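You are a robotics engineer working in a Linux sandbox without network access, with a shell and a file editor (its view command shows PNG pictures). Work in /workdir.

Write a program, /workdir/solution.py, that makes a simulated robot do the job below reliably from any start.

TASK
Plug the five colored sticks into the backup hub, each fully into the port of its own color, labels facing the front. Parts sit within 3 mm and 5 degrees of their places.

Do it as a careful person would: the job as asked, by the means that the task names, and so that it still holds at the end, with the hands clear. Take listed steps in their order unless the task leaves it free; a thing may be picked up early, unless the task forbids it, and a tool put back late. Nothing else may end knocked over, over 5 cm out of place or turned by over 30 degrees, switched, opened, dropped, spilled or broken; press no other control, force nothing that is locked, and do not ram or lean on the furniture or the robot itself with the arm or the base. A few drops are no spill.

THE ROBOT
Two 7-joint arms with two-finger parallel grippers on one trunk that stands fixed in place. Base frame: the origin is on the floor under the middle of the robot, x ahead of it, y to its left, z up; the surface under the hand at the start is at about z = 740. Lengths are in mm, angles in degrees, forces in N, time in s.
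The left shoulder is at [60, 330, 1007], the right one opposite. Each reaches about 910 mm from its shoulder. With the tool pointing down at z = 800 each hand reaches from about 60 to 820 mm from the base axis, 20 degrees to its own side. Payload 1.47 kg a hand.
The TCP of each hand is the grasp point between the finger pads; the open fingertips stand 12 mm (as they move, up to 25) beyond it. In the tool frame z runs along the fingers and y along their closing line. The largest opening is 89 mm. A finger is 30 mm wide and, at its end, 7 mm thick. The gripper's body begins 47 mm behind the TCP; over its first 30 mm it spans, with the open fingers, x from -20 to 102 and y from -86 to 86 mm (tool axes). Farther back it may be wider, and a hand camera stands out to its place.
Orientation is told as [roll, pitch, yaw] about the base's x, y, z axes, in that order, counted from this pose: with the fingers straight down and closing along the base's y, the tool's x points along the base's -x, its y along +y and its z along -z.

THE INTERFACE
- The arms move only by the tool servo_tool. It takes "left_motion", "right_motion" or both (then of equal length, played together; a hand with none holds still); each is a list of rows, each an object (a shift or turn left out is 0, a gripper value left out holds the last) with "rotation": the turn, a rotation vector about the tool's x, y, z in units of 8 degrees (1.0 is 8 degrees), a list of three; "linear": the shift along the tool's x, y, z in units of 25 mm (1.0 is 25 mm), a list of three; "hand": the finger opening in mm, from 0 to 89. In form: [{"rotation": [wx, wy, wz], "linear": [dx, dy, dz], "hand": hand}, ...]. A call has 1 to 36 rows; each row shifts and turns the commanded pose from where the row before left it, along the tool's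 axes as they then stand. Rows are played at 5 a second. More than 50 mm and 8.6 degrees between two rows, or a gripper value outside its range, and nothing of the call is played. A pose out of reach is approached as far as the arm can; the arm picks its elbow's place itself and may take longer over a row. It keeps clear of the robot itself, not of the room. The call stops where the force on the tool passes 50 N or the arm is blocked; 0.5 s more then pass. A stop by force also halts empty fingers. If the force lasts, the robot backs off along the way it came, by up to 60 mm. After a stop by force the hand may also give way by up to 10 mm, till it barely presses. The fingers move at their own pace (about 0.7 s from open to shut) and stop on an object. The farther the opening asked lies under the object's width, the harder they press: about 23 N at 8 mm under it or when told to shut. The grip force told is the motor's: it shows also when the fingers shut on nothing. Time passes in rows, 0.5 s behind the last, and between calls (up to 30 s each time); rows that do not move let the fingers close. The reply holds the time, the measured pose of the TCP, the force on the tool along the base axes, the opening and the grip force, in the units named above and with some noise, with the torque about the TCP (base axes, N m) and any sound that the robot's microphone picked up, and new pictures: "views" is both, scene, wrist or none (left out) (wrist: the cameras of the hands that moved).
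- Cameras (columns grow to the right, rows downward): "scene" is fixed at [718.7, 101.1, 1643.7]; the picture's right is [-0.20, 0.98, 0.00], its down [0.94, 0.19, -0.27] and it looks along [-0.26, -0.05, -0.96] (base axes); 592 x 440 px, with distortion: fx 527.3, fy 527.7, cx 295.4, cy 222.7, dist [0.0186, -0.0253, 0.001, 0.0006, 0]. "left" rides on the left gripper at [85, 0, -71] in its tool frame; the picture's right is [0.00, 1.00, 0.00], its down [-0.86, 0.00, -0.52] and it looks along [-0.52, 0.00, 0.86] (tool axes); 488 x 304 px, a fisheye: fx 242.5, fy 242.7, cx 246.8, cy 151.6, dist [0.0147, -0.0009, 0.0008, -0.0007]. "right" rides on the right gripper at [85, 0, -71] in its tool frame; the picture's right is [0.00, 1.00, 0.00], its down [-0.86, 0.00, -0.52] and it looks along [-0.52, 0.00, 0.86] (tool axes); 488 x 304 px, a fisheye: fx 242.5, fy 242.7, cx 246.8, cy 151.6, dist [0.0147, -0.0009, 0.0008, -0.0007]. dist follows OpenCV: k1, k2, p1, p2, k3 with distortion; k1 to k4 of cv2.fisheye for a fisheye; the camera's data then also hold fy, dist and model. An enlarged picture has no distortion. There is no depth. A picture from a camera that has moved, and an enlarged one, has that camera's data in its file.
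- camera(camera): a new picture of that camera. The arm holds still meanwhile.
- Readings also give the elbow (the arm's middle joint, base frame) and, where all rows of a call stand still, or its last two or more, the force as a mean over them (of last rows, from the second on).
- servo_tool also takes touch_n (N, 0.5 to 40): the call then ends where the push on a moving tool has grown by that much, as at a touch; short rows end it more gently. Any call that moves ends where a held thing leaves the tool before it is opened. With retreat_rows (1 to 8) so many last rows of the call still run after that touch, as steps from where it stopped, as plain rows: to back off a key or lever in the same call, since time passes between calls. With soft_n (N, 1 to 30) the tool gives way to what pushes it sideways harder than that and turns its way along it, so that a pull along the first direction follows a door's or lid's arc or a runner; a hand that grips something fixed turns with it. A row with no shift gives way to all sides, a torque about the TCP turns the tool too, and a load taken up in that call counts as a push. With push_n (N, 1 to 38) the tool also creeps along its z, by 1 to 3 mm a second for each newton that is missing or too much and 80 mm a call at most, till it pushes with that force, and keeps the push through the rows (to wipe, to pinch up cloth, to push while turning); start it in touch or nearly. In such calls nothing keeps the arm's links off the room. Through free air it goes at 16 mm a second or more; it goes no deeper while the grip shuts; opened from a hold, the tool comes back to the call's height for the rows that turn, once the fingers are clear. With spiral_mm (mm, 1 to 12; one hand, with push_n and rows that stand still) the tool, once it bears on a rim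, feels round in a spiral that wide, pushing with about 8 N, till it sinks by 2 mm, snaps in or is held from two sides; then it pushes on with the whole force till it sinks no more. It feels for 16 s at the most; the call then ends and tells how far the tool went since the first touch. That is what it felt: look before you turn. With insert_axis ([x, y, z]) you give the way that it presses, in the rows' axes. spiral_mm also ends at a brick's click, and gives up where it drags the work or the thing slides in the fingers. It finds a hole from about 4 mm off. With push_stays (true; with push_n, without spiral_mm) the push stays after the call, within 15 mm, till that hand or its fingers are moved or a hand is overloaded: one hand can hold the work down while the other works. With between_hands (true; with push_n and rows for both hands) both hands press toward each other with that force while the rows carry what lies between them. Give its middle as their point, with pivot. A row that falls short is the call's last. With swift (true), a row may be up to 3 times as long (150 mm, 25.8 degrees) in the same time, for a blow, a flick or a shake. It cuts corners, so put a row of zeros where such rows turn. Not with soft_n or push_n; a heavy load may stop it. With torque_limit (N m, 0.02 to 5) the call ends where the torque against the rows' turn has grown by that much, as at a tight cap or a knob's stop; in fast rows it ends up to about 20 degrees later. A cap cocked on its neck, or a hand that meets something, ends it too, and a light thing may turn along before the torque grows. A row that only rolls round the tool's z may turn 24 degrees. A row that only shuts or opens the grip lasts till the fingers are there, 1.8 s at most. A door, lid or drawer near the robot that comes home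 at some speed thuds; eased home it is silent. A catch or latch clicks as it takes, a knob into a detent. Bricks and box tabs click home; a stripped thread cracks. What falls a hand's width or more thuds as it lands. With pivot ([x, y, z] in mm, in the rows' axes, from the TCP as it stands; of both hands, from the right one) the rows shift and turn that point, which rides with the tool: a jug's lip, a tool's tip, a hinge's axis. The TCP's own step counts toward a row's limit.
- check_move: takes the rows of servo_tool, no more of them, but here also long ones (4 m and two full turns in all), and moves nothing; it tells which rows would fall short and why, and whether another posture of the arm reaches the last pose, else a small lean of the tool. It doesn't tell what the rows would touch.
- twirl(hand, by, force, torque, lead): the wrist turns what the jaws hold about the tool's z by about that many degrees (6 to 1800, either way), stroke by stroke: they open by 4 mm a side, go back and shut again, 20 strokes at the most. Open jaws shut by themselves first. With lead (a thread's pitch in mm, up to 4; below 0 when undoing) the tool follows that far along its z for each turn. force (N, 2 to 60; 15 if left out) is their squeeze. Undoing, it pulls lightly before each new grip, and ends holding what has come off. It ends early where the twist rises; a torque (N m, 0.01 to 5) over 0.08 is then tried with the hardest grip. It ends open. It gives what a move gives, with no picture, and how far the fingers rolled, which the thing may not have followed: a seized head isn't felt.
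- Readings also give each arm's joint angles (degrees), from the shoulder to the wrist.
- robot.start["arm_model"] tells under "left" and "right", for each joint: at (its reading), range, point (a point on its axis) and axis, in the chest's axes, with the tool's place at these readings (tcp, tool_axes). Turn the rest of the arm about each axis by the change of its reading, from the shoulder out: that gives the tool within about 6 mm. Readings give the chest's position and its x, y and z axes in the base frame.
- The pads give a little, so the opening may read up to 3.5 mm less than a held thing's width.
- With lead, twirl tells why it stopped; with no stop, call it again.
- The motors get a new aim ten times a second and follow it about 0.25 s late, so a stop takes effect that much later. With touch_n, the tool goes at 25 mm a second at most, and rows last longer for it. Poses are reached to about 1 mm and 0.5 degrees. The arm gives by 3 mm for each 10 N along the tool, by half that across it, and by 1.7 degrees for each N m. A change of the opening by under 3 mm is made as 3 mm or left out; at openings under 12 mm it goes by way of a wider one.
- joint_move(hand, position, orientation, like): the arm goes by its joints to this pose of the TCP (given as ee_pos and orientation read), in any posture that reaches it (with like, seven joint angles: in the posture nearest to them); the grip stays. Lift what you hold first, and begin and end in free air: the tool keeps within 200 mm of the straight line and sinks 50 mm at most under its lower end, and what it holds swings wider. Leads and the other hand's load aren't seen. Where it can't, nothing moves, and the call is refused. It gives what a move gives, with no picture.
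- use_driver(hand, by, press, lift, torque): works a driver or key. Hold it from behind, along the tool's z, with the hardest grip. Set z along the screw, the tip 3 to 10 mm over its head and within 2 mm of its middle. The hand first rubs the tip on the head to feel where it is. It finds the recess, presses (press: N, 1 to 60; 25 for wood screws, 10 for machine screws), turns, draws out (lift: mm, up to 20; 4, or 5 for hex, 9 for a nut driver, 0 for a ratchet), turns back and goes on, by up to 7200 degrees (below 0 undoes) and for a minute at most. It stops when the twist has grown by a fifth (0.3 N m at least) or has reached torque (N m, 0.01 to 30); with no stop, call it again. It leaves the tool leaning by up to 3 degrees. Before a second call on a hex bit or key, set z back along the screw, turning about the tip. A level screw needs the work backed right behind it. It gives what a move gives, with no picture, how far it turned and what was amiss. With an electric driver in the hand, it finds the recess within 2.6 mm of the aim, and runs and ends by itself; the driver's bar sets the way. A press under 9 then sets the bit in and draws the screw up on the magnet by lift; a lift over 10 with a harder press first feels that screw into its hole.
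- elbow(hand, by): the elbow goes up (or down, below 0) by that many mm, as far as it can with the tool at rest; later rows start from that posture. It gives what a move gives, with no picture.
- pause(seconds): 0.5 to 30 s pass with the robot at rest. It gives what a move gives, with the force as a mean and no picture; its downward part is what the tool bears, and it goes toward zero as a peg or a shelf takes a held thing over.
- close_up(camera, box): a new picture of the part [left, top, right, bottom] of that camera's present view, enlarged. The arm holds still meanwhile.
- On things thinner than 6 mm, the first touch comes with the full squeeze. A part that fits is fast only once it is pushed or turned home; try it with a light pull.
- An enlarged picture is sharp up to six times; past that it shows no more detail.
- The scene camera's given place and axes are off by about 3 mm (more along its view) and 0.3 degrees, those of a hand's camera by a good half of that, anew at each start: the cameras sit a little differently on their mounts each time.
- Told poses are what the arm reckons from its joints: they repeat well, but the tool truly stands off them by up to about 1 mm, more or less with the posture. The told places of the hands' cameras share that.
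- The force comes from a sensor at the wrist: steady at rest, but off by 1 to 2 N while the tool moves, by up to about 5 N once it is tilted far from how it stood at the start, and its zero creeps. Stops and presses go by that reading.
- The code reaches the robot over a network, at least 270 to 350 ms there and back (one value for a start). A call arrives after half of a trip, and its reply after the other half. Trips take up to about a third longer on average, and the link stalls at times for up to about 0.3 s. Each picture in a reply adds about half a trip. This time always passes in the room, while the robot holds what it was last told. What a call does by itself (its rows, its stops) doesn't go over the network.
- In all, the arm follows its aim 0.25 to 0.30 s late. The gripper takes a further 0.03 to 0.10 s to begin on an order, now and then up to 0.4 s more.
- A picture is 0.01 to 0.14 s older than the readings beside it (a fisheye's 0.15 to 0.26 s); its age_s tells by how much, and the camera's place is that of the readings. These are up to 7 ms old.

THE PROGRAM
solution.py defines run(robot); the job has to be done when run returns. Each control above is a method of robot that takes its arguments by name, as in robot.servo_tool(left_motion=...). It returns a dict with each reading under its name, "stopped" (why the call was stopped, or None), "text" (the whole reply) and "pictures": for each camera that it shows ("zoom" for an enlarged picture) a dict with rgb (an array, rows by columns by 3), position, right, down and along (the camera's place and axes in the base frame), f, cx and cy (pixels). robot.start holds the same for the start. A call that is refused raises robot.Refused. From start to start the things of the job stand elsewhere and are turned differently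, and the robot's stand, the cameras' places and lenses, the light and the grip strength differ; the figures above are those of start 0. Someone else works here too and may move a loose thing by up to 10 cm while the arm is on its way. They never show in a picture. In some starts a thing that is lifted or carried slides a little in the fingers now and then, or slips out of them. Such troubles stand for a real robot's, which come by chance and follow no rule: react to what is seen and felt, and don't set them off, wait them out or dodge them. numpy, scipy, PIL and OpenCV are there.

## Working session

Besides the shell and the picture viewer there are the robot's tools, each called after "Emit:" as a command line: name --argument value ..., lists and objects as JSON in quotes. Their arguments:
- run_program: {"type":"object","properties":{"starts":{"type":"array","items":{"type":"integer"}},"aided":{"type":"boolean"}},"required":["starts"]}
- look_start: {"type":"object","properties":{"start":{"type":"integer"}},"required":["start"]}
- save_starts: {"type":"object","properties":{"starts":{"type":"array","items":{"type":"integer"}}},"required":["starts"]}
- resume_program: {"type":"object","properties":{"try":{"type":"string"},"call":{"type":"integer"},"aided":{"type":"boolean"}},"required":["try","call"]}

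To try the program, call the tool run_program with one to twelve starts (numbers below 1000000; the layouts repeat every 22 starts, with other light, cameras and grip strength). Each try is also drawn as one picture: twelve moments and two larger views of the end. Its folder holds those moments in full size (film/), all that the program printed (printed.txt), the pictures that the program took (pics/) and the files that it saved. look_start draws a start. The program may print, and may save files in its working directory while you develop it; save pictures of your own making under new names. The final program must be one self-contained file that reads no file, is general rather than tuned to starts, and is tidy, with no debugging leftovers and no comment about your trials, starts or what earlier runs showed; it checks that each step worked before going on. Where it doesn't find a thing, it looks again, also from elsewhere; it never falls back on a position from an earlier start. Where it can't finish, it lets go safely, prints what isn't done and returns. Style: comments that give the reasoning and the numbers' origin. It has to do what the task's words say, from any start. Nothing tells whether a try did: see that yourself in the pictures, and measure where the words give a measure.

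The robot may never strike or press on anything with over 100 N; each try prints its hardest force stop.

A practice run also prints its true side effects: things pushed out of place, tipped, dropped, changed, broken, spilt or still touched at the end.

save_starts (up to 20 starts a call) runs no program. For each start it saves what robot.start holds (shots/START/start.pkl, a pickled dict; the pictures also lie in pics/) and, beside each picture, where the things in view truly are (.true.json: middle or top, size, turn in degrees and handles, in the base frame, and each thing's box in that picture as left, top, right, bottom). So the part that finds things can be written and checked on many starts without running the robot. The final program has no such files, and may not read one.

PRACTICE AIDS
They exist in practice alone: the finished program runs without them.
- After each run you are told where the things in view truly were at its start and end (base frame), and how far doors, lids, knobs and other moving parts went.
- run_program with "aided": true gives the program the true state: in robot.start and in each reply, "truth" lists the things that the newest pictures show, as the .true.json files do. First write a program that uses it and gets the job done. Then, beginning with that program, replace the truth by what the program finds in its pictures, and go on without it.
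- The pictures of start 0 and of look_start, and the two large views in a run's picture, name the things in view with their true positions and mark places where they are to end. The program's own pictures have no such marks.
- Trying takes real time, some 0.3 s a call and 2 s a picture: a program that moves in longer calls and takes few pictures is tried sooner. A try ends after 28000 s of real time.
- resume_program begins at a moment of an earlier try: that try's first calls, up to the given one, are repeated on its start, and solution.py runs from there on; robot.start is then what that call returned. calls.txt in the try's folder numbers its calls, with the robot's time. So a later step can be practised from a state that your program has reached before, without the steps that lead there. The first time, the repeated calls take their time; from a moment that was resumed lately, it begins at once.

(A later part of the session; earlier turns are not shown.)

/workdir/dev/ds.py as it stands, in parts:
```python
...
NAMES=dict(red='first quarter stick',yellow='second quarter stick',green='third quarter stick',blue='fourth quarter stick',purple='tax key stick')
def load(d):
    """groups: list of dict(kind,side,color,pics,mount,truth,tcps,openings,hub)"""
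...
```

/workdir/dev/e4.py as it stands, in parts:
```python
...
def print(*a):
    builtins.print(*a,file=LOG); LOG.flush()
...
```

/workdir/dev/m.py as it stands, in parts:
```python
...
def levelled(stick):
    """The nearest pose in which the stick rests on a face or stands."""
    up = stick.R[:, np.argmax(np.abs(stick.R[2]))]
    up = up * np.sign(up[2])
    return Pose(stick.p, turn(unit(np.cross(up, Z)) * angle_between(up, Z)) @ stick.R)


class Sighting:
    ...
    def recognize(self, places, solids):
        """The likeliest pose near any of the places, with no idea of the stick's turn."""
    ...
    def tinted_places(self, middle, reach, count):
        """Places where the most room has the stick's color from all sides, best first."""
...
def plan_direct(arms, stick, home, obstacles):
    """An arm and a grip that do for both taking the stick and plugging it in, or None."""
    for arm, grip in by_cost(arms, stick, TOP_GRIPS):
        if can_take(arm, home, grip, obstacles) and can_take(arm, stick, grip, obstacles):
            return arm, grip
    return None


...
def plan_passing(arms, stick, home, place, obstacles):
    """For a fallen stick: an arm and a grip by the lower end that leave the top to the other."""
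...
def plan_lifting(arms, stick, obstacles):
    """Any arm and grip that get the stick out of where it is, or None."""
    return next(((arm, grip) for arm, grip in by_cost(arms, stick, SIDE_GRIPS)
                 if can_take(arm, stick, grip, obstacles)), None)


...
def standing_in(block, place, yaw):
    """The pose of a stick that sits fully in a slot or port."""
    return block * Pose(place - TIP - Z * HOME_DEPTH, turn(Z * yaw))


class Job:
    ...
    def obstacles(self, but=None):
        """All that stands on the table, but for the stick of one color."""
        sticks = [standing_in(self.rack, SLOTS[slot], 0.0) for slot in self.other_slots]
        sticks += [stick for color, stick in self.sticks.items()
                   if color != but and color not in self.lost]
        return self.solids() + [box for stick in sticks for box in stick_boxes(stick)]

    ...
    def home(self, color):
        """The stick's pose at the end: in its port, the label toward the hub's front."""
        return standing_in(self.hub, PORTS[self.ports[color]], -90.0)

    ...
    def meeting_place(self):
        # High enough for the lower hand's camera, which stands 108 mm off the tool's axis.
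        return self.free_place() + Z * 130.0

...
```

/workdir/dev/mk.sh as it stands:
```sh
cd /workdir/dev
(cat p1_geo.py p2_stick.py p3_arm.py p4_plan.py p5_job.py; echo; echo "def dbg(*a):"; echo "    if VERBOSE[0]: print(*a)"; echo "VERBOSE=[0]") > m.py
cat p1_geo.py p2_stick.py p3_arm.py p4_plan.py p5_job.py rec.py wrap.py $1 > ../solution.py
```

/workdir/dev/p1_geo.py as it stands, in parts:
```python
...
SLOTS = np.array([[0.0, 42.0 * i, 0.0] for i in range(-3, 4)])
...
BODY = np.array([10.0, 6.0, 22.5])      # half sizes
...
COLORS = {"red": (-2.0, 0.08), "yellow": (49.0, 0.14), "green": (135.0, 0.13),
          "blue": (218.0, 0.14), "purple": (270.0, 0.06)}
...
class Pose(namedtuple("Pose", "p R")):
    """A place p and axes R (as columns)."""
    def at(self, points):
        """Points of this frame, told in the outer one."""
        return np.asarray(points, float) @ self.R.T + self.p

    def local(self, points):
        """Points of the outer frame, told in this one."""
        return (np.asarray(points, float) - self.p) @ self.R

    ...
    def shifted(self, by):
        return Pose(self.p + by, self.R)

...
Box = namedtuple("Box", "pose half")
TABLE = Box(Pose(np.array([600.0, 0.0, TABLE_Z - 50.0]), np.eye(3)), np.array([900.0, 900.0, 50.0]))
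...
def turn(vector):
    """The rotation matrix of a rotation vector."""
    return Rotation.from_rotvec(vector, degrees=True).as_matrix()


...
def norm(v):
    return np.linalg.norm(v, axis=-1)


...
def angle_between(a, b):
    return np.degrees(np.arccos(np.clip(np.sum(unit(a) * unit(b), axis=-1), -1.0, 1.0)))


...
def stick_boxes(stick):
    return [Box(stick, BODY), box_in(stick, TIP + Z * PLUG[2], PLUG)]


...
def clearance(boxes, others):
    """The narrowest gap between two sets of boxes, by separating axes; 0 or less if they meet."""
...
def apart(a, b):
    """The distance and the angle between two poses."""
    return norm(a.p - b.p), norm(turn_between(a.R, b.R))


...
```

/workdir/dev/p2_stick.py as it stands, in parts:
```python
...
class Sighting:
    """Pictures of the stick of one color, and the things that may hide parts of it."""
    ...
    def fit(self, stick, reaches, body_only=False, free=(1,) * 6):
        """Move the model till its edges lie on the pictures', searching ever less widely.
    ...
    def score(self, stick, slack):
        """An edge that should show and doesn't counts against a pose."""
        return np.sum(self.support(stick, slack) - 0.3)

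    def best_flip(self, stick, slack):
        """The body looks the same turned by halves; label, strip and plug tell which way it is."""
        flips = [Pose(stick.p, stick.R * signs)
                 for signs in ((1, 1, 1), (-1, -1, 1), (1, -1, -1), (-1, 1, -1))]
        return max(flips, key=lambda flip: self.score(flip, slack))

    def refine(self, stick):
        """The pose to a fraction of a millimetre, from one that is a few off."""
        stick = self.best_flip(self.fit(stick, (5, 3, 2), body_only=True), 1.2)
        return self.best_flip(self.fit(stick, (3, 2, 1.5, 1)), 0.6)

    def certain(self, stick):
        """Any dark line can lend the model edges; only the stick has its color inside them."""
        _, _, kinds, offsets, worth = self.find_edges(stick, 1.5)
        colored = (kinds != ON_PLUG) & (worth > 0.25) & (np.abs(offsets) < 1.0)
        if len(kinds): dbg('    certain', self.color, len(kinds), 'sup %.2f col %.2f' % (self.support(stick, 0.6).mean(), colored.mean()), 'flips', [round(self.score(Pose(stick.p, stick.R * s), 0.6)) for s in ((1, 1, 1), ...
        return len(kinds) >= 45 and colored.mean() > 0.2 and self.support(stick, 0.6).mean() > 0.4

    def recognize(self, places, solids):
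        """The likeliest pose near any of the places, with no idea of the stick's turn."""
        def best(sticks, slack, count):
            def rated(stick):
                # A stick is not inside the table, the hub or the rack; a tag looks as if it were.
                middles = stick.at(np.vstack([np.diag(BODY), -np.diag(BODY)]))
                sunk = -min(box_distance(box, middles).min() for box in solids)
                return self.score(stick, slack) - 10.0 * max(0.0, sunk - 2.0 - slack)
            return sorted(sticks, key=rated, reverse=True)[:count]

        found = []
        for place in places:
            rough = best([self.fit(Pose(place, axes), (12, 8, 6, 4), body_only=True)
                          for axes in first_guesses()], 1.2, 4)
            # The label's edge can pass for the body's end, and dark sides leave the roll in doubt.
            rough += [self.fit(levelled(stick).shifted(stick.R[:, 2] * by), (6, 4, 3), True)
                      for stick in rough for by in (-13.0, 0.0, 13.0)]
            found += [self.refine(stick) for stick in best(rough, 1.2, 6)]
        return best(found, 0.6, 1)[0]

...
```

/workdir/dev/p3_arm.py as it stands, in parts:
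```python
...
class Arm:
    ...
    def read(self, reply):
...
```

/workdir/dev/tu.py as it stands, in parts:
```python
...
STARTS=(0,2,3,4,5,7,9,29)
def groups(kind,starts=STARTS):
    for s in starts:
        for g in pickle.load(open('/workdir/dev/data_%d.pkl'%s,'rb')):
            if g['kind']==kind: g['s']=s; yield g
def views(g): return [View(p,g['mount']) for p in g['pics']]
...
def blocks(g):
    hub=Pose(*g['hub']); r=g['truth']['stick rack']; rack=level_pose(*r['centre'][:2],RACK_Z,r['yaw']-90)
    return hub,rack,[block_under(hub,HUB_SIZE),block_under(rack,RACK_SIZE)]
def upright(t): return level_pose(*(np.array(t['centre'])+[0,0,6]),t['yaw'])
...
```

```bash
cd /workdir/dev; cat rec.py wrap.py; echo ------; cat tu.py; echo ------; cat t8.py; echo -----; cat t7.py; echo ----; cat recs.py; echo; cat ds.py; cat sheet.py
```

```text
import pickle as _pk, builtins as _bi
_LOG = open('log.txt', 'w')
def dbg(*a):
    _bi.print(*a, file=_LOG); _LOG.flush()
np.set_printoptions(precision=2, suppress=True, linewidth=200)
class Rec:
    def __init__(s, r):
        s._r = r; s.start = r.start; s.Refused = r.Refused; s.f = open('rec.pkl', 'wb'); s.n = 0
        s.truth = {t['name']: t for t in r.start.get('truth', [])}; s.tag = ''; s.t = 0
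        _pk.dump(('start', {}, r.start, ''), s.f)
    def true(s, c):
        t = s.truth.get(dict(red='first quarter stick',yellow='second quarter stick',green='third quarter stick',blue='fourth quarter stick',purple='tax key stick')[c])
        return t and (t['centre'], t['yaw'], t['tilt'])
    def __getattr__(s, name):
        fn = getattr(s._r, name)
        def call(**k):
            try: rep = fn(**k)
            except s._r.Refused as e:
                _pk.dump((name, k, 'REFUSED ' + str(e), s.tag), s.f); dbg('REFUSED', name, str(e)[:200]); raise
            s.n += 1; s.t = rep.get('t', s.t)
            s.truth.update({t['name']: t for t in rep.get('truth', [])})
            _pk.dump((name, k, rep, s.tag), s.f); s.f.flush()
            return rep
        return call
_run = run
def run(robot):
    try: _run(robot)
    except Exception:
        import traceback; dbg(traceback.format_exc()); print('EXC')
------
from m import *; import pickle,time,sys; from sheet import sheet
from ds import NAMES
np.set_printoptions(precision=2,suppress=True,linewidth=200)
STARTS=(0,2,3,4,5,7,9,29)
def groups(kind,starts=STARTS):
    for s in starts:
        for g in pickle.load(open('/workdir/dev/data_%d.pkl'%s,'rb')):
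            if g['kind']==kind: g['s']=s; yield g
def views(g): return [View(p,g['mount']) for p in g['pics']]
def tcp_of(g,k=0):
    r=g['reps'][k]; sd=g['side']
    return Pose(np.array(r[sd+'_ee_pos']),Rotation.from_euler('xyz',r[sd+'_orientation'],degrees=True).as_matrix()@DOWN)
def blocks(g):
    hub=Pose(*g['hub']); r=g['truth']['stick rack']; rack=level_pose(*r['centre'][:2],RACK_Z,r['yaw']-90)
    return hub,rack,[block_under(hub,HUB_SIZE),block_under(rack,RACK_SIZE)]
def upright(t): return level_pose(*(np.array(t['centre'])+[0,0,6]),t['yaw'])
def overlay(v,color,S,B,reach=1.5,size=488):
    im=v.rgb.astype(np.uint8); k=size/im.shape[1]; im=cv2.resize(im,None,fx=k,fy=k)
    p,n,kd,o,w=Sighting([v],color,B).find_edges(S,reach)
    for q,nn,oo,ww in zip(p,n,o,w):
        a=((v.project(q)+.5)*k-.5); b=((v.project(q+nn*oo)+.5)*k-.5)
        cv2.circle(im,tuple(np.rint(a).astype(int)),2,(255,0,255) if ww<0.15 else (0,255,255) if abs(oo)<0.4 else (255,128,0),-1)
        cv2.line(im,tuple(np.rint(a).astype(int)),tuple(np.rint(b).astype(int)),(0,0,0))
    return im
------
from tu import *; from recs import records
import m
out=[]
for s in STARTS:
    R=records('../runs/011_start%d'%s); G=pickle.load(open('data_%d.pkl'%s,'rb'))
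    for i,g in enumerate(G):
        if g['kind']!='held': continue
        p=G[i-1]; c=g['color']; t=p['truth'][NAMES[c]]; hub,rack,B=blocks(p); sd=g['side']
        B+= [Box(upright(o),BODY) for n,o in p['truth'].items() if n.endswith('stick') and n!=NAMES[c] and o['tilt']<5]
        G1=Sighting(views(p),c,B); S=G1.refine(upright(t).shifted([2,-1.5,1])); cert=G1.certain(S)
        fl=sorted(G1.score(Pose(S.p,S.R*q),0.6) for q in ((1,1,1),(-1,-1,1),(1,-1,-1),(-1,1,-1)))
        grip=[r[2] for r in R if r[3]==p['tag'] and r[0]=='servo_tool' and r[1][sd+'_motion'][0].get('hand')==0][0]
        T0=tcp_of(dict(reps=[grip],side=sd)); T1=tcp_of(g); op=g['reps'][0][sd+'_opening']
        if op<10: continue
        held=T0.inverse()*levelled(S); held=Pose(held.p*[1,0,1],held.R); E=T1*held; v=views(g)[0]
        H=Sighting([v],c,[],CROSS_EDGES); r=[]
        for Q in (E,E*Pose(Z*22.5,turn(Y*6))*Pose(-Z*22.5,np.eye(3)),E*Pose(Z*22.5,turn(Y*-12))*Pose(-Z*22.5,np.eye(3))):
            sl=slide_in_fingers(v,c,Q); r.append('None' if sl is None else '%.1f/%.2f'%(sl,H.support(Q.shifted(-Q.R[:,2]*sl),0.8).mean()))
        out.append('%d %s %d %.0f lead %.0f | %s'%(s,c[:3],cert,apart(S,upright(t))[1],fl[-1]-fl[-2],' '.join(r)))
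for a,b in zip(out[::2],out[1::2]+['']): print('%-60s %s'%(a,b))
-----
from tu import *
TABLE=Box(level_pose(600,0,TABLE_Z-50,0),np.array([900,900,50.]))
kind=sys.argv[1]; bad=[]
for g in groups(kind):
    c=g['color'];t=g['truth'][NAMES[c]]; hub,rack,B=blocks(g); V=views(g)
    if t['centre'][2]>900: continue
    O=[Box(upright(o),BODY) for n,o in g['truth'].items() if n.endswith('stick') and n!=NAMES[c] and o['tilt']<5]
    mid=np.mean([v.eye for v in V],0) if kind=='wide' else np.array(t['centre'])
    P=tinted_places(V,c,mid,250 if kind=='wide' else 60,B+O); sl=1.0 if kind=='wide' else 0.5
    Rs=[recognize(V,c,p,B+[TABLE],B+O,sl) for p in P]
    line='%s %s %d '%(g['s'],c[:3],len(V))+' '.join('%.0f>%.0f/%.0f:%.0f'%(norm(p-t['centre']),norm(S.at([0,0,-6])-t['centre']),angle_between(S.R[:,2],Z)-t['tilt'],sc) for p,(S,sc) in zip(P,Rs))
    if Rs:
        S,sc=max(Rs,key=lambda r:r[1]); ok=norm(S.at([0,0,-6])-t['centre'])<4 and abs(angle_between(S.R[:,2],Z)-t['tilt'])<6
        line+='  mean %.2f'%edge_support(V,c,S,B+O,sl).mean()
        if not ok: l=[overlay(v,c,S,B+O) for v in V]; bad+=l+[l[0]*0]*(4-len(l))
    print(line,'' if Rs and ok else 'BAD',flush=True)
if bad: sheet(bad[:16],'/tmp/%s.png'%kind,4,0.6)
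----
import pickle
def records(d):
    out=[]
    with open(d+'/rec.pkl','rb') as f:
        while True:
            try: out.append(pickle.load(f))
            except EOFError: return out
def pics(d,tag):
    return [(r[3],next(iter(r[2]['pictures'].values())),r[2]) for r in records(d) if r[3].startswith(tag) and r[0] in('camera','close_up')]

import pickle,numpy as np,glob,os
from recs import *
NAMES=dict(red='first quarter stick',yellow='second quarter stick',green='third quarter stick',blue='fourth quarter stick',purple='tax key stick')
def load(d):
    """groups: list of dict(kind,side,color,pics,mount,truth,tcps,openings,hub)"""
    T={};mount={};hub={};G=[];rack0=None;tcp={}
    for name,k,rep,tag in records(d):
        if name=='mount': mount[k['side']]=k['mount']; hub[k['side']]=k['hub']; rack0=k['rack']; continue
        if not isinstance(rep,dict): continue
        T.update({t['name']:t for t in rep.get('truth',[])})
        w=tag.split(); tcp.update({k:v for k,v in rep.items() if k not in('pictures','truth')})
        if name in('camera','close_up') and w and w[0] in('first','pre','held','wide','near'):
            if not G or G[-1]['tag']!=tag: G.append(dict(tag=tag,kind=w[0],side=w[1],color=w[2] if len(w)>2 else None,pics=[],reps=[],mount=mount[w[1]],hub=hub[w[1]],run=d))
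            pic=dict(next(iter(rep['pictures'].values()))); G[-1]['pics'].append(pic)
            G[-1]['reps'].append(dict(tcp)); G[-1]['truth']=dict(T)
    return G
if __name__=='__main__':
    for d in sorted(glob.glob('../runs/011_*')):
        G=load(d); pickle.dump(G,open('/workdir/dev/data_%s.pkl'%d.split('start')[1],'wb')); print(d,[(g['kind'][0],len(g['pics'])) for g in G])
import sys,numpy as np
from PIL import Image,ImageDraw
def sheet(files,out,cols=3,scale=1.0,crop=None):
    ims=[Image.open(f).convert('RGB') if isinstance(f,str) else Image.fromarray(f) for f in files]
    if crop: ims=[i.crop(crop) for i in ims]
    ims=[i.resize((int(i.width*scale),int(i.height*scale)),Image.BICUBIC) for i in ims]
    w=max(i.width for i in ims);h=max(i.height for i in ims)
    S=Image.new('RGB',(w*min(cols,len(ims)),h*((len(ims)+cols-1)//cols)))
    for k,i in enumerate(ims):
        if isinstance(files[k],str): ImageDraw.Draw(i).text((3,3),files[k].split('/')[-1],fill=(255,255,0))
        S.paste(i,((k%cols)*w,(k//cols)*h))
    S.save(out)
if __name__=='__main__':
    sheet(sys.argv[4:],sys.argv[1],int(sys.argv[2]),float(sys.argv[3]))
```

```bash
cd /workdir/dev; cat e6.py; ls ../runs | tail -20
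```

```text
NAMES=dict(red='first quarter stick',yellow='second quarter stick',green='third quarter stick',blue='fourth quarter stick',purple='tax key stick')
def run(robot):
    try: run2(robot)
    except Exception:
        import traceback; dbg(traceback.format_exc()); print('EXC')
def lookouts(a,target):
    out=[]
    for o,s in ((0,-30),(30,0),(0,30),(-28,0)):
        for k,up in product((1,0.7),(12,20,27)):
            eye=np.array([*(target[:2]-(975-target[2])*np.tan(np.radians([o*k,s*k]))),975.])
            R=tool_axes(0,o*k+up); t=Pose(eye-R@a.camera_in_tool.p,R)
            if a.span(t)<628: out.append(t); break
    return out
def run2(robot):
    robot=Rec(robot)
    rng=np.random.default_rng(int(abs(robot.start['left_ee_pos'][0]*10+robot.start['pictures']['scene']['position'][0]*100)))
    arms=[Arm(robot,s) for s in ('left','right')]
    for a in arms: a.swing(a.park_pose(),[0,-26,0,136,0,70,0])
    robot.tag='scene'
    v=View(robot.camera(camera='scene')['pictures']['scene'])
    hub,_=find_print(v,HUB_PRINT,level_pose(600,0,HUB_Z,0),(200,250),10)
    rack,_=find_print(v,RACK_PRINT,level_pose(700,0,RACK_Z,0),(200,250),10)
    for a,cols in zip(arms,(('green','red','purple'),('yellow','blue'))):
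        sight=[]
        for yaw in (-90,0,90):
            a.move(Pose(hub.at([8,0,110]),tool_axes(yaw))); robot.tag='cal %s'%a.side
            a.play([STILL]); v=a.view()
            h2,sc=find_print(v,HUB_PRINT,hub,(20,20),5)
            m=hub_marks(v,h2,3.5,a.boxes()); sight.append((v.pose,m))
        a.mount,hub,e=fit_mount(sight,hub); dbg('mount',a.mount,'hub',hub.p,e)
        _pk.dump(('mount',dict(side=a.side,mount=a.mount,hub=(hub.p,hub.R),rack=(rack.p,rack.R)),{},''),robot.f)
        a.move(Pose(hub.at([8,0,110]),tool_axes(0,12)),opening=22)
        if a.side=='left':
            for t in lookouts(a,rack.p+Z*25): a.move(t); robot.tag='first left'; a.view()
        for c in cols:
            t=robot.truth[NAMES[c]]; p=np.array(t['centre'])+[0,0,6]
            if t['tilt']>5: continue
            i=list(NAMES).index(c); ry=(t['yaw']+90)%180-90; turnby=wrap(-90-t['yaw'])
            lean=next(l for l in range(10,45,2) if a.span(Pose(p+Z*50,tool_axes(ry,l)))<625)
            g=Pose(p+Z*16,tool_axes(ry,lean)); pre=g.shifted(-g.R[:,2]*70)
            for side in (-1,1):
                a.move(pre.shifted(pre.R[:,1]*side*65)); robot.tag='pre %s %s'%(a.side,c); a.close_up(p,45)
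            a.move(pre); a.move(g,step=15,touch_n=10); a.set_opening(0)
            q=Pose(hub.at(PORTS[i])+Z*(50.5+33),tool_axes(ry+turnby,lean))
            up=g.shifted(Z*57); a.move(up,step=15)
            robot.tag='held %s %s'%(a.side,c); a.close_up(a.tcp.p-Z*16,30)
            rows=a.rows(up,[q],20); k=rng.integers(0,len(rows)); rows=rows[:k+4]; rows[k]['hand']=22.
            a.play(rows); a.aim=a.tcp; a.move(Pose(a.aim.p+Z*30,tool_axes(0,15)))
            for t in lookouts(a,np.array([(hub.p[0]+rack.p[0])/2,a.tcp.p[1],770])): a.move(t); robot.tag='wide %s %s'%(a.side,c); a.view()
            t=robot.truth[NAMES[c]]; p=np.array(t['centre']); dbg(c,t)
            for t in lookouts(a,p): a.move(t); robot.tag='near %s %s'%(a.side,c); a.close_up(p+rng.normal(0,4,3),55)
        a.move(a.park_pose())
    robot.tag='scene_end'; robot.camera(camera='scene')
007_start5
007_start6
007_start8
007_start9
008_start9
009_start0
009_start29
009_start8
010_start0
010_start29
010_start5
010_start8
011_start0
011_start2
011_start29
011_start3
011_start4
011_start5
011_start7
011_start9
```

```bash
cd /workdir/dev; python - <<'E'
import re
s=open('p2_stick.py').read()
old=s[s.index('    def refine(self, stick):'):s.index('    def certain(self, stick):')]
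new='''    def polish(self, stick):
        return self.best_flip(self.fit(self.best_flip(stick, 1.2), (3, 2, 1.5, 1)), 0.6)

    def refine(self, stick):
        """The pose to a fraction of a millimetre, from one that is a few off."""
        # Label, strip and the body's rounded end give parallel edges a few millimetres apart, on
        # which a single fit may catch: start from several places and keep the best.
        shifts = [sign * axis for axis in (1.5 * X, 2.0 * Y, 4.0 * Z) for sign in (-1, 1)]
        starts = [self.fit(stick, (5, 3, 2), body_only=True)]
        starts += [self.fit(stick.shifted(stick.R @ shift), (4, 3), free=(1, 1, 1, 0, 0, 0))
                   for shift in shifts]
        return max(map(self.polish, starts), key=lambda fit: self.score(fit, 0.6))

'''
s=s.replace(old,new)
s=s.replace("found += [self.refine(stick) for stick in best(rough, 1.2, 6)]\n        return best(found, 0.6, 1)[0]","found += [self.polish(self.fit(stick, (5, 3, 2), True)) for stick in best(rough, 1.2, 6)]\n        return self.refine(best(found, 0.6, 1)[0])")
open('p2_stick.py','w').write(s)
E
sh mk.sh; cat > t9.py <<'E'
from tu import *
rng=np.random.default_rng(0); out=[]; T=0;n=0
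for p in groups('pre'):
    c=p['color']; t=p['truth'][NAMES[c]]; hub,rack,B=blocks(p)
    if t['tilt']>5: continue
    B+= [Box(upright(o),BODY) for n_,o in p['truth'].items() if n_.endswith('stick') and n_!=NAMES[c] and o['tilt']<5]
    G1=Sighting(views(p),c,B); U=upright(t); ref=G1.fit(U,(3,2,1.5,1)); r=[]
    for k in range(4):
        st=Pose(U.p+rng.normal(0,1,3)*[2,2,1.2],U.R@turn(Z*rng.normal(0,2.5)))
        t0=time.time(); S=G1.refine(st); T+=time.time()-t0;n+=1
        d=apart(S,ref); r.append('%.1f/%.0f'%d+('' if G1.certain(S) else '?'))
    out.append('%d %s %s sc %.0f | %s'%(p['s'],c[:3],U.local(ref.p).round(1),G1.score(ref,0.6),' '.join(r)))
print('\n'.join(out)); print(T/n)
E
OMP_NUM_THREADS=1 python t9.py
```

```text
0 gre [-0.8  0.1  1.2] sc 27 | 0.0/0 0.0/0 0.0/0 0.1/0
0 red [0.5 0.2 0.2] sc 56 | 0.0/0 0.0/0 0.0/0 0.0/0
0 pur [-0.7  0.2  0.6] sc 37 | 0.0/0 0.0/0 0.0/0 0.0/0
0 yel [ 0.1  2.3 -0.2] sc 59 | 0.0/0 0.0/0 0.0/0 0.0/0
0 blu [ 0.2 -2.4  0.2] sc 31 | 0.0/0 0.0/0 0.0/0 0.0/0
2 gre [0.9 0.7 1.6] sc 26 | 0.0/0 0.0/0 0.0/0 0.0/0
2 red [-1.  -0.6  0.4] sc 57 | 0.0/0 0.0/0 0.0/0 0.0/0
2 pur [0.5 0.7 0.7] sc 36 | 0.0/0 0.0/0 0.0/0 0.0/0
2 yel [-0.2  0.2  0.3] sc 60 | 0.0/0 0.0/0 0.0/0 0.0/0
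2 blu [ 0.1 -0.1  0.5] sc 32 | 0.0/0 0.0/0 0.0/0 0.0/0
3 gre [0.4 1.3 0.9] sc 34 | 0.0/0 0.0/0 0.0/0 0.0/0
3 red [-1.  -1.6  0.4] sc 63 | 0.0/0 0.0/0 0.0/0 0.0/0
3 pur [0.2 1.5 0.8] sc 35 | 0.1/0 0.1/0 0.1/0 0.1/0
3 yel [ 0.5 -0.6  1.2] sc 57 | 0.0/0 0.0/0 0.0/0 0.0/0
3 blu [-1.2  0.5  0.1] sc 33 | 0.0/0 0.0/0 0.0/0 0.0/0
4 gre [ 0.9 -0.2  1.2] sc 27 | 0.0/0 0.0/0 0.0/0 0.0/0
4 red [-1.6  0.1  0.1] sc 55 | 0.0/0 0.0/0 0.0/0 0.0/0
4 pur [ 1.1 -0.1  1. ] sc 40 | 0.0/0 0.0/0 0.0/0 0.0/0
4 yel [-0.6 -0.8 -0.2] sc 60 | 0.0/0 0.0/0 0.0/0 0.0/0
4 blu [0.5 0.4 0.5] sc 28 | 0.0/0 0.0/0 0.0/0 0.0/0
5 gre [0.7 1.3 0.5] sc 28 | 0.1/0 0.1/0 0.1/0 0.1/0
5 red [-0.7 -1.1  0.9] sc 56 | 0.0/0 0.0/0 0.0/0 0.0/0
5 pur [0.6 0.7 0.6] sc 35 | 0.0/0 0.0/0 0.0/0 0.0/0
5 yel [-1.4 -0.5 -0.2] sc 51 | 0.0/0 0.0/0 0.0/0 0.0/0
5 blu [1.9 0.4 0.7] sc 11 | 0.5/1 0.5/1 0.5/1 0.5/1
7 gre [-1.3  0.1  0.6] sc 25 | 0.0/0 0.0/0 0.0/0 11.6/4?
7 red [-0.1 -0.5 -0.1] sc 63 | 0.0/0 0.0/0 0.0/0 0.0/0
7 pur [-1.8 -0.2  0.9] sc 27 | 0.0/0 0.0/0 0.0/0 0.0/0
7 yel [-0.7  1.6  2.3] sc 60 | 0.0/0 0.0/0 0.1/0 0.0/0
7 blu [ 1.  -1.4  0.1] sc 28 | 0.0/0 0.0/0 0.0/0 0.0/0
9 gre [-0.6  0.3  0.3] sc 30 | 0.0/0 0.0/0 0.0/0 0.0/0
9 red [0.6 0.5 0.8] sc 60 | 0.0/0 0.0/0 0.0/0 0.0/0
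9 pur [-0.2 -0.1  0.1] sc 34 | 0.0/0 0.0/0 0.0/0 0.0/0
9 yel [0.1 0.8 0.8] sc 60 | 0.0/0 0.0/0 0.0/0 0.0/0
9 blu [ 0.1 -0.4  1.4] sc 30 | 0.0/0 0.0/0 0.0/0 0.0/0
29 gre [-0.8 -0.3  0. ] sc 26 | 0.0/0 0.0/0 0.0/0 0.0/0
29 red [ 0.7  0.  -0.2] sc 53 | 0.2/1 0.0/0 0.0/0 0.0/0
29 pur [-1.  -0.   0.4] sc 25 | 0.0/0 0.0/0 0.0/0 0.0/0
29 yel [-1.6  1.4  0.7] sc 56 | 0.0/0 0.0/0 0.0/0 0.0/0
0.6047354676784613
```

```bash
cd /workdir/dev; cat > t10.py <<'E'
from tu import *
import pickle
res=[]
for g in groups('near',STARTS[int(sys.argv[1])::2]):
    c=g['color'];t=g['truth'][NAMES[c]]; hub,rack,B=blocks(g); V=views(g)
    if t['centre'][2]>900: continue
    O=[Box(upright(o),BODY) for n,o in g['truth'].items() if n.endswith('stick') and n!=NAMES[c] and o['tilt']<5]
    G=Sighting(V,c,B+O); t0=time.time()
    P=G.tinted_places(np.array(t['centre']),45.,2) if len(V)>=2 else []
    if not P: print(g['s'],c,len(V),'NO PLACE',t['centre']); continue
    S=G.recognize(P,[TABLE]+B); cert=G.certain(S)
    print('%s %s %d P%d d %.1f tilt %.0f/%.0f cert %d %.1fs'%(g['s'],c[:3],len(V),len(P),norm(S.at([0,0,-6])-t['centre']),angle_between(S.R[:,2],Z),t['tilt'],cert,time.time()-t0),flush=True)
    res.append((g['s'],c,(S.p,S.R),(hub.p,hub.R),(rack.p,rack.R),g['truth']))
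pickle.dump(res,open('fallen%s.pkl'%sys.argv[1],'wb'))
E
export OMP_NUM_THREADS=1; python t10.py 0 > /tmp/a0 & python t10.py 1 > /tmp/a1; wait; paste /tmp/a0 /tmp/a1
```

```text
0 gre 4 P2 d 0.6 tilt 90/90 cert 1 9.3s	2 gre 4 P2 d 1.6 tilt 89/90 cert 1 9.2s
0 red 4 P2 d 0.5 tilt 90/90 cert 1 8.6s	2 red 3 P2 d 1.0 tilt 90/90 cert 1 6.3s
0 pur 4 P2 d 1.1 tilt 91/90 cert 1 7.4s	2 pur 4 P2 d 1.1 tilt 90/90 cert 1 7.3s
0 yel 4 P2 d 2.0 tilt 90/90 cert 1 8.9s	2 yel 4 P2 d 0.6 tilt 91/90 cert 1 7.6s
0 blu 3 P2 d 2.4 tilt 0/0 cert 1 6.0s	2 blu 4 P2 d 0.7 tilt 88/90 cert 1 7.7s
3 gre 4 P2 d 1.6 tilt 90/90 cert 1 8.3s	4 gre 4 P2 d 2.1 tilt 0/0 cert 1 7.4s
3 red 4 P2 d 1.3 tilt 90/90 cert 1 9.5s	4 red 4 P2 d 1.4 tilt 89/90 cert 1 9.1s
3 pur 4 P2 d 1.4 tilt 90/90 cert 1 9.9s	4 pur 4 P2 d 1.5 tilt 90/90 cert 1 10.8s
3 yel 4 P2 d 1.8 tilt 89/90 cert 1 8.2s	4 yel 4 P2 d 1.6 tilt 91/90 cert 1 10.2s
3 blu 4 P2 d 1.0 tilt 90/90 cert 1 8.7s	4 blu 4 P2 d 2.5 tilt 90/90 cert 1 9.9s
5 gre 4 P2 d 2.0 tilt 90/90 cert 1 8.5s	7 gre 4 P2 d 1.4 tilt 89/90 cert 1 7.9s
5 red 4 P2 d 1.4 tilt 13/14 cert 1 7.7s	7 red 3 P2 d 1.7 tilt 89/90 cert 1 6.0s
5 pur 4 P2 d 0.8 tilt 90/90 cert 1 8.5s	7 pur 3 P2 d 1.5 tilt 90/90 cert 1 6.3s
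5 yel 3 P2 d 1.7 tilt 91/90 cert 1 6.2s	7 yel 4 P2 d 2.3 tilt 90/90 cert 1 9.1s
9 gre 3 P2 d 1.1 tilt 45/46 cert 1 6.6s	7 blu 4 P2 d 2.5 tilt 90/90 cert 1 7.4s
9 red 2 P2 d 0.8 tilt 90/90 cert 1 6.2s	29 gre 3 P2 d 1.1 tilt 3/2 cert 1 9.1s
9 pur 4 P2 d 0.6 tilt 89/90 cert 1 10.6s	29 red 2 P2 d 1.1 tilt 90/90 cert 1 5.9s
9 yel 4 P2 d 1.7 tilt 90/90 cert 1 10.0s	29 pur 2 P2 d 1.5 tilt 43/44 cert 1 5.2s
9 blu 2 P2 d 2.3 tilt 89/90 cert 1 4.6s	29 yel 4 P2 d 1.0 tilt 91/90 cert 1 10.8s
```

```bash
cd /workdir/dev; cat > t11.py <<'E'
from tu import *
import pickle
class Fake:
    def __init__(s,n): s.start=pickle.load(open('/workdir/shots/%d/start.pkl'%n,'rb'))
res=pickle.load(open('fallen0.pkl','rb'))+pickle.load(open('fallen1.pkl','rb'))
def job_for(s,c,S,hub,rack,truth):
    J=Job(Fake(s)); J.hub=Pose(*hub); J.rack=Pose(*rack); J.ports={k:i for i,k in enumerate(COLORS)}; J.other_slots=[1,5]
    slot=dict(yellow=0,blue=2,purple=3,red=4,green=6)
    for k in COLORS:
        # as in the job: those before are in their ports, the rest in the rack
        J.sticks[k]=J.home(k) if J.ports[k]<J.ports[c] else standing_in(J.rack,SLOTS[slot[k]],0.)
    S=Pose(*S); J.sticks[c]=levelled(S) if apart(S,levelled(S))[1]<2.5 else S
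    return J
if __name__=='__main__':
  for r in res:
    J=job_for(*r); c=r[1]; stick,home,obs=J.sticks[c],J.home(c),J.obstacles(c); t0=time.time()
    kind='direct'; p=plan_direct(J.arms,stick,home,obs)
    if not p: kind='pass'; p=plan_passing(J.arms,stick,home,J.meeting_place(),obs)
    if not p: kind='lift'; p=plan_lifting(J.arms,stick,obs)
    if not p: kind='NONE'
    loc=J.hub.local(stick.p)
    print(r[0],c[:3],loc.round(0),'axis',stick.R[:,2].round(1),'up',stick.R[2].round(1),'clear %.1f'%clearance(stick_boxes(stick),obs[1:]),kind,'%.1fs'%(time.time()-t0),*((p[0].side[0],'w%d/%d'%(p[1].width,p[1].opening),p[1].tcp.p.round(),'lean %.0f'%angle_between((stick*p[1].tcp).R[:,2],-Z)) if p else ()))
E
OMP_NUM_THREADS=1 python t11.py
```

```text
0 gre [ 73.  86. -30.] axis [-0.6  0.8 -0. ] up [ 0.  1. -0.] clear 1.8 NONE 3.0s
0 red [-22. -80.   6.] axis [-1.  -0.2  0. ] up [0. 1. 0.] clear 0.2 pass 0.3s l w20/30 [  0.  22. -14.] lean 0
0 pur [ 75.  56. -29.] axis [-0.6  0.8 -0. ] up [ 0.1  1.  -0. ] clear 3.2 NONE 2.8s
0 yel [  9. -52.   6.] axis [-0.8  0.5  0. ] up [-0.  1.  0.] clear 0.3 pass 0.6s r w20/26 [  0.  24. -21.] lean 15
0 blu [110. -26.  23.] axis [ 0. -0.  1.] up [-0.  0.  1.] clear 0.3 direct 0.1s l w12/22 [ 0.  0. 16.] lean 12
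3 gre [29. 74. 10.] axis [-0.3  1.   0. ] up [ 1. -0.  0.] clear -0.0 pass 0.4s l w12/22 [ 18.   0. -14.] lean 0
3 red [  9. -69.   5.] axis [-0.9 -0.5  0. ] up [0. 1. 0.] clear -0.0 pass 0.2s l w20/30 [  0.  22. -14.] lean 0
3 pur [ 95.  10. -30.] axis [-0.1 -1.  -0. ] up [ 0.  1. -0.] clear 3.9 lift 2.8s l w57/67 [-7. 18. -6.] lean 0
3 yel [ 69. -51. -30.] axis [-0.2  1.   0. ] up [-0. -1.  0.] clear 4.8 lift 3.5s r w57/67 [  7. -18.  -6.] lean 0
3 blu [-30.  32.   7.] axis [-1.  -0.2  0. ] up [0. 1. 0.] clear 0.7 lift 1.2s l w20/30 [ 0. 22.  7.] lean 0
5 gre [119. 149.  -6.] axis [-0.1  1.  -0. ] up [ 0.  1. -0.] clear 0.3 pass 0.2s l w20/30 [  0.  22. -14.] lean 0
5 red [ 59. -29.  -2.] axis [-0.2 -0.1  1. ] up [0.  0.2 1. ] clear 0.1 lift 2.2s l w20/30 [ 0.  7. 28.] lean 2
5 pur [-32.  83.   6.] axis [-1.   0.1  0. ] up [-0.  1.  0.] clear 0.1 lift 1.7s l w20/30 [ 0. 22. -0.] lean 0
5 yel [ 76.  -8. -26.] axis [-0.2  1.  -0. ] up [-1.  0. -0.] clear 16.0 lift 3.3s l w57/67 [-14.   0.  -6.] lean 0
9 gre [133. 104.  11.] axis [-0.2 -0.7  0.7] up [-0.2 -0.7  0.7] clear -6.2 lift 2.3s l w20/30 [  0. -16.   1.] lean 21
9 red [ 86. -70. -27.] axis [-0.3 -1.  -0. ] up [-1. -0. -0.] clear 6.1 NONE 3.3s
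9 pur [-62. 221. -26.] axis [ 0.2 -1.   0. ] up [-1. -0.  0.] clear 60.0 pass 0.3s l w12/22 [-18.   0. -14.] lean 0
9 yel [  58. -178.  -29.] axis [-0.6  0.8 -0. ] up [ 0.  1. -0.] clear 34.5 pass 0.4s r w20/30 [  0.  22. -19.] lean 0
9 blu [270. -42. -28.] axis [-1.   0.1  0. ] up [ 0.1 -1.   0. ] clear 60.0 lift 1.1s r w20/30 [  0. -25.  14.] lean 29
2 gre [ 76. 128. -30.] axis [-0.8 -0.7 -0. ] up [-0.  1. -0.] clear 2.0 lift 1.2s l w20/30 [ 0. 22. -0.] lean 0
2 red [280.  74. -26.] axis [-0.6 -0.8  0. ] up [-1. -0.  0.] clear 60.0 lift 1.3s l w57/67 [-19.  -3.  -6.] lean 30
2 pur [ 70.  35. -30.] axis [-0.4 -0.9  0. ] up [0. 1. 0.] clear 1.4 NONE 3.5s
2 yel [-22. -48.   6.] axis [-1.  -0.1 -0. ] up [ 0.1  1.  -0. ] clear -0.6 lift 2.1s l w20/30 [ 0. 25. 14.] lean 3
2 blu [ 86. -69. -30.] axis [ 0.9 -0.5 -0. ] up [ 0. -1. -0.] clear 1.9 lift 1.0s l w20/30 [  0. -22.   0.] lean 0
4 gre [37. 38. 34.] axis [0. 0. 1.] up [0. 0. 1.] clear -0.0 direct 0.1s l w12/22 [ 0.  0. 16.] lean 6
4 red [121.  14.  -6.] axis [-0.1 -1.   0. ] up [0. 1. 0.] clear 0.3 pass 0.3s l w20/30 [  0.  22. -14.] lean 0
4 pur [ 89.  52. -29.] axis [-0.  1.  0.] up [-0.  1.  0.] clear 7.3 lift 2.4s l w57/67 [ 7. 18. -6.] lean 0
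4 yel [ 71. -49. -29.] axis [ 0.3  0.9 -0. ] up [-0.  1. -0.] clear 4.1 NONE 3.3s
4 blu [-12.  -3.   7.] axis [-0.8 -0.6 -0. ] up [-0.  1. -0.] clear -0.0 lift 3.3s l w57/67 [ 0. 18. -6.] lean 0
7 gre [ 76.  80. -30.] axis [-1.   0.2  0. ] up [ 0. -1.  0.] clear 2.2 pass 0.5s r w20/30 [  0. -22. -14.] lean 0
7 red [ 76.   5. -27.] axis [ 0.1 -1.   0. ] up [-1.  0.  0.] clear 17.4 lift 4.7s r w12/18 [-25.   0.   8.] lean 15
7 pur [73. 13. -5.] axis [-1. -0.  0.] up [-1. -0.  0.] clear 0.4 pass 0.4s r w12/22 [-15.   0. -14.] lean 0
7 yel [ 92. -39. -29.] axis [0.5 0.9 0. ] up [0. 1. 0.] clear 4.1 NONE 2.5s
7 blu [-12.  14.   6.] axis [-0.9 -0.3 -0. ] up [-0.  1. -0.] clear -0.0 lift 3.7s r w57/67 [ 0. 18. -6.] lean 0
29 gre [121. 102.  22.] axis [-0.  0.  1.] up [0.  0.1 1. ] clear -0.7 direct 0.1s l w12/22 [ 0.  0. 16.] lean 6
29 red [ 92. -64. -30.] axis [ 0.5 -0.9  0. ] up [ 0. -1.  0.] clear 4.0 pass 0.4s r w20/26 [  0. -22. -19.] lean 0
29 pur [152. -27.  10.] axis [ 0.  -0.7  0.7] up [ 0.1 -0.7  0.7] clear -5.0 lift 2.3s r w12/22 [19.  0. 18.] lean 49
29 yel [-17. -56.   6.] axis [-1.  -0.1 -0. ] up [ 0.  1. -0.] clear 0.2 lift 1.6s r w20/30 [ 0. 22. 19.] lean 0
```

```bash
cd /workdir/dev; sh mk.sh; python -c "import ast;ast.parse(open('../solution.py').read())"
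```

```text
(no output)
```

Emit:
run_program --starts '[0]' --aided true

```text
start 0: the program ran to its end; ended at 280 s after 159 calls; force stops 0; side effects: none; picture: runs/012_start0/film.png
truly, at the start (base frame, mm): first quarter stick middle [730.0, 92.0, 781.0], turned 0.0 degrees; second quarter stick middle [730.0, -76.0, 781.0], turned 180.0 degrees; third quarter stick middle [730.0, 176.0, 781.0], turned 180.0 degrees; fourth quarter stick middle [730.0, 8.0, 781.0], turned 0.0 degrees; tax key stick middle [730.0, 50.0, 781.0], turned 180.0 degrees; backup hub middle [590.0, 50.0, 758.0], turned 90.0 degrees; old white stick middle [730.0, -34.0, 781.0], turned 0.0 degrees; stick rack middle [730.0, 50.0, 752.0], turned 90.0 degrees; old black stick middle [730.0, 134.0, 781.0], turned 0.0 degrees
truly, at the end (base frame, mm): first quarter stick middle [584.0, -38.0, 794.0], turned -91.0 degrees; second quarter stick middle [584.0, 6.0, 794.0], turned -89.0 degrees; third quarter stick middle [584.0, 50.0, 794.0], turned -89.0 degrees; fourth quarter stick middle [584.0, 94.0, 794.0], turned -90.0 degrees; tax key stick middle [584.0, 138.0, 794.0], turned -90.0 degrees; backup hub middle [590.0, 50.0, 758.0], turned 90.0 degrees; old black stick middle [730.0, 133.0, 781.0], turned 0.0 degrees
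```

```bash
cd /workdir/runs/012_start0; cat log.txt; cat printed.txt | head
```

```text
  block hub [588.28  48.44 776.  ] -0.3 0.59
  block rack [728.12  48.11 764.  ] -0.3 0.91
  cal left -90 [593.42  50.87 776.  ] 0.39 6
  cal left 0 [591.11  52.84 776.  ] 0.62 10
  cal left 90 [588.64  50.7  776.  ] 0.41 6
  mount left [ 2.75 -0.    0.26  0.05 -0.12 -0.13] [590.85  50.54 776.  ] -0.12 0.15
  tags [0 1 2 3 4] [0.73 0.22 0.55 0.79 0.74] 0.0
  cal right -90 [590.37  48.76 776.  ] 0.42 4
  cal right 0 [589.65  49.11 776.  ] 0.61 6
  cal right 90 [589.31  48.28 776.  ] 0.42 4
  mount right [ 0.57 -0.66  5.19 -0.02  0.02  0.  ] [589.86  48.53 776.  ] -0.05 0.07
  rack [731.8   51.43 764.  ] -0.3 0.86 from [730.69  50.22 764.  ]
  slots [4 0 6 2 3] [0.87 0.66 0.42 0.67 0.69] 0.07
plan red direct left w 12.0 22.0 tcp [ 0.  0. 16.] z [ 0.21 -0.   -0.98] span 590 t 58.6
  inspect left red [730.81  92.11 787.1 ] d [-0.74 -0.47  0.1 ] [ 0.25 -0.2   0.76] truth ([730.0, 92.0, 781.0], 0.0, 0)
    certain red 104 sup 0.87 col 0.92 flips [59, 27, 31, 37]
  grip left err [ 0.35 -0.09 -0.23] [ 0.25 -0.09 -0.25] trim [1.35 1.14 0.22] opening 12.0 12.0 [-0.3  0.  -0.1]
  port red marks 2 d [-0.29  0.36  0.  ] err 0.02 tint 0.85 from [-1.46  9.84  0.  ]
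    fingers red slid -2.1 n 15 mean 0.71
  touch err [ 0.23  0.08 -0.64] [ 0.13 -0.42] depth -1.5
  feel depth -0.9 [-2.9  1.5  9. ]
    fingers red slid 0.3 n 15 mean 0.86
    STOP left [584.  -39.3 815.2] 12.0 ['stopped in row 5 (left hand): it sank and bears again, or is held from two sides; the commanded pose is now the measured one']
  SPIRAL depth 9.5 [-0.37 -2.02] [-0.3  0.2  0.2] True
  push depth 9.5 [-12.    9.1  24.8] False
  push depth 11.0 [-14.8  10.8  30.5] False
    NOT ARRIVED left 20.412799108595816 0.15531928816921584
  inspect left red [585.23 -38.23 799.74] d [ 0.86 -1.14  0.74] [0.19 0.08 0.7 ] truth ([584.0, -38.0, 794.0], -91.0, 0)
    certain red 105 sup 0.78 col 0.89 flips [51, 21, 25, 33]
plan yellow direct right w 12.0 22.0 tcp [ 0.  0. 16.] z [-0.21  0.   -0.98] span 596 t 108.4
  inspect right yellow [731.12 -75.86 787.46] d [-0.42 -0.31  0.46] [-0.05  0.08  0.22] truth ([730.0, -76.0, 781.0], 180.0, 0)
    certain yellow 112 sup 0.85 col 0.91 flips [61, 35, 39, 43]
  grip right err [ 0.1  -0.67  1.31] [-0.17 -0.77  1.15] trim [0.87 0.24 0.67] opening 12.0 12.0 [0.  0.4 0.2]
  port yellow marks 2 d [ 1.32 -1.22  0.  ] err 0.07 tint 0.79 from [ -0.04 -10.27  -0.24]
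    fingers yellow slid -2.2 n 15 mean 0.51
  touch err [ 0.34  0.85 -0.58] [-0.76  1.95] depth 1.8
  feel depth 4.1 [-4.3 -2.1 10.2]
  push depth 9.3 [-10.1  -6.1  23.7] True
    NOT ARRIVED right 15.20677954120732 0.3350667712853418
  inspect right yellow [585.98   6.31 799.31] d [-0.08  0.62  0.31] [-0.51  0.11 -0.12] truth ([584.0, 6.0, 794.0], -89.0, 0)
    certain yellow 112 sup 0.82 col 0.83 flips [59, 29, 33, 41]
plan green direct left w 12.0 22.0 tcp [ 0.  0. 16.] z [-0.1   0.   -0.99] span 589 t 151.1
  inspect left green [731.03 175.72 787.52] d [-0.64 -1.12  0.52] [-0.08  0.24  0.16] truth ([730.0, 175.0, 781.0], 180.0, 0)
    certain green 112 sup 0.59 col 0.47 flips [33, 9, 11, 13]
  grip left err [-0.03 -0.58  0.02] [-0.23 -0.38 -0.  ] trim [-0.17  0.73  0.58] opening 12.0 12.0 [-0.1 -0.3  0.4]
  port green marks 2 d [0.04 0.8  0.  ] err 0.04 tint 0.69 from [  0.38 -10.36   0.52]
    fingers green slid 0.3 n 15 mean 0.56
  touch err [-0.16 -0.56 -0.68] [-0.36  0.24] depth 0.3
  feel depth 0.4 [-4.7  2.3 10.1]
    fingers green slid -0.9 n 15 mean 0.58
    STOP left [583.3  51.  815.4] 12.0 ['stopped in row 5 (left hand): it sank and bears again, or is held from two sides; the commanded pose is now the measured one']
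  SPIRAL depth 11.1 [-2.46  0.74] [ 0.8 -1.3 -0.6] True
  inspect left green [584.66  50.22 798.12] d [-1.1  -0.27 -0.88] [ 0.93  0.52 -0.23] truth ([584.0, 50.0, 794.0], -89.0, 1)
    certain green 112 sup 0.70 col 0.69 flips [44, 22, 27, 28]
plan blue direct left w 12.0 22.0 tcp [ 0.  0. 16.] z [ 0.21 -0.   -0.98] span 624 t 192.9
  inspect left blue [730.94   7.7  787.74] d [-0.41 -0.96  0.74] [ 0.51 -0.06  0.31] truth ([730.0, 7.0, 781.0], 0.0, 0)
    certain blue 112 sup 0.54 col 0.40 flips [27, 6, 11, 10]
  grip left err [ 1.78  0.4  -0.91] [ 1.53  0.2  -0.66] trim [ 0.49 -0.6   0.86] opening 12.0 12.0 [-0.6  0.5 -0.1]
  port blue marks 2 d [-0.76  0.16  0.  ] err 0.04 tint 0.78 from [ 0.56 10.47  0.54]
    fingers blue slid -0.6 n 15 mean 0.72
  touch err [-0.76  0.11 -0.56] [-0.66 -1.29] depth 2.0
  feel depth 4.9 [-3.6 -0.3  8.7]
  push depth 11.0 [-11.1   3.   25.1] True
    NOT ARRIVED left 14.366276578528758 0.41231051330801294
  inspect left blue [585.17  94.2  800.12] d [ 0.61 -0.44  1.12] [ 0.56 -0.1   0.83] truth ([584.0, 94.0, 794.0], -90.0, 0)
    certain blue 107 sup 0.79 col 0.92 flips [52, 20, 26, 34]
plan purple direct left w 12.0 22.0 tcp [ 0.  0. 16.] z [-0.21  0.   -0.98] span 606 t 229.7
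  inspect left purple [731.06  49.95 788.03] d [-0.41 -0.74  1.03] [-0.8   0.04  0.1 ] truth ([730.0, 49.0, 781.0], 180.0, 0)
    certain purple 103 sup 0.61 col 0.54 flips [32, 5, 8, 12]
  grip left err [-0.13 -0.15  0.31] [-0.13 -0.15  0.31] trim [-0.7  -0.92 -1.15] opening 12.0 12.0 [-0.4 -0.2  0.2]
  port purple marks 2 d [ 0.6  -0.61  0.  ] err 0.04 tint 0.78 from [ 0.04 -9.78  0.63]
    fingers purple slid -0.6 n 15 mean 0.56
  touch err [ 0.44 -0.37 -0.07] [0.24 0.03] depth -0.4
  feel depth -0.5 [-2.8  0.4  9.8]
    fingers purple slid -0.5 n 15 mean 0.57
    STOP left [583.1 140.2 815.8] 12.0 ['stopped in row 5 (left hand): it sank and bears again, or is held from two sides; the commanded pose is now the measured one']
  SPIRAL depth 10.4 [-2.26  2.23] [ 1.  -1.4  0.7] True
  inspect left purple [584.79 138.73 798.93] d [-0.57  0.7  -0.07] [ 0.65 -0.81 -0.72] truth ([584.0, 138.0, 794.0], -90.0, 1)
    certain purple 112 sup 0.83 col 0.93 flips [60, 26, 29, 35]
END ['red', 'yellow', 'green', 'blue', 'purple'] 279.5
```

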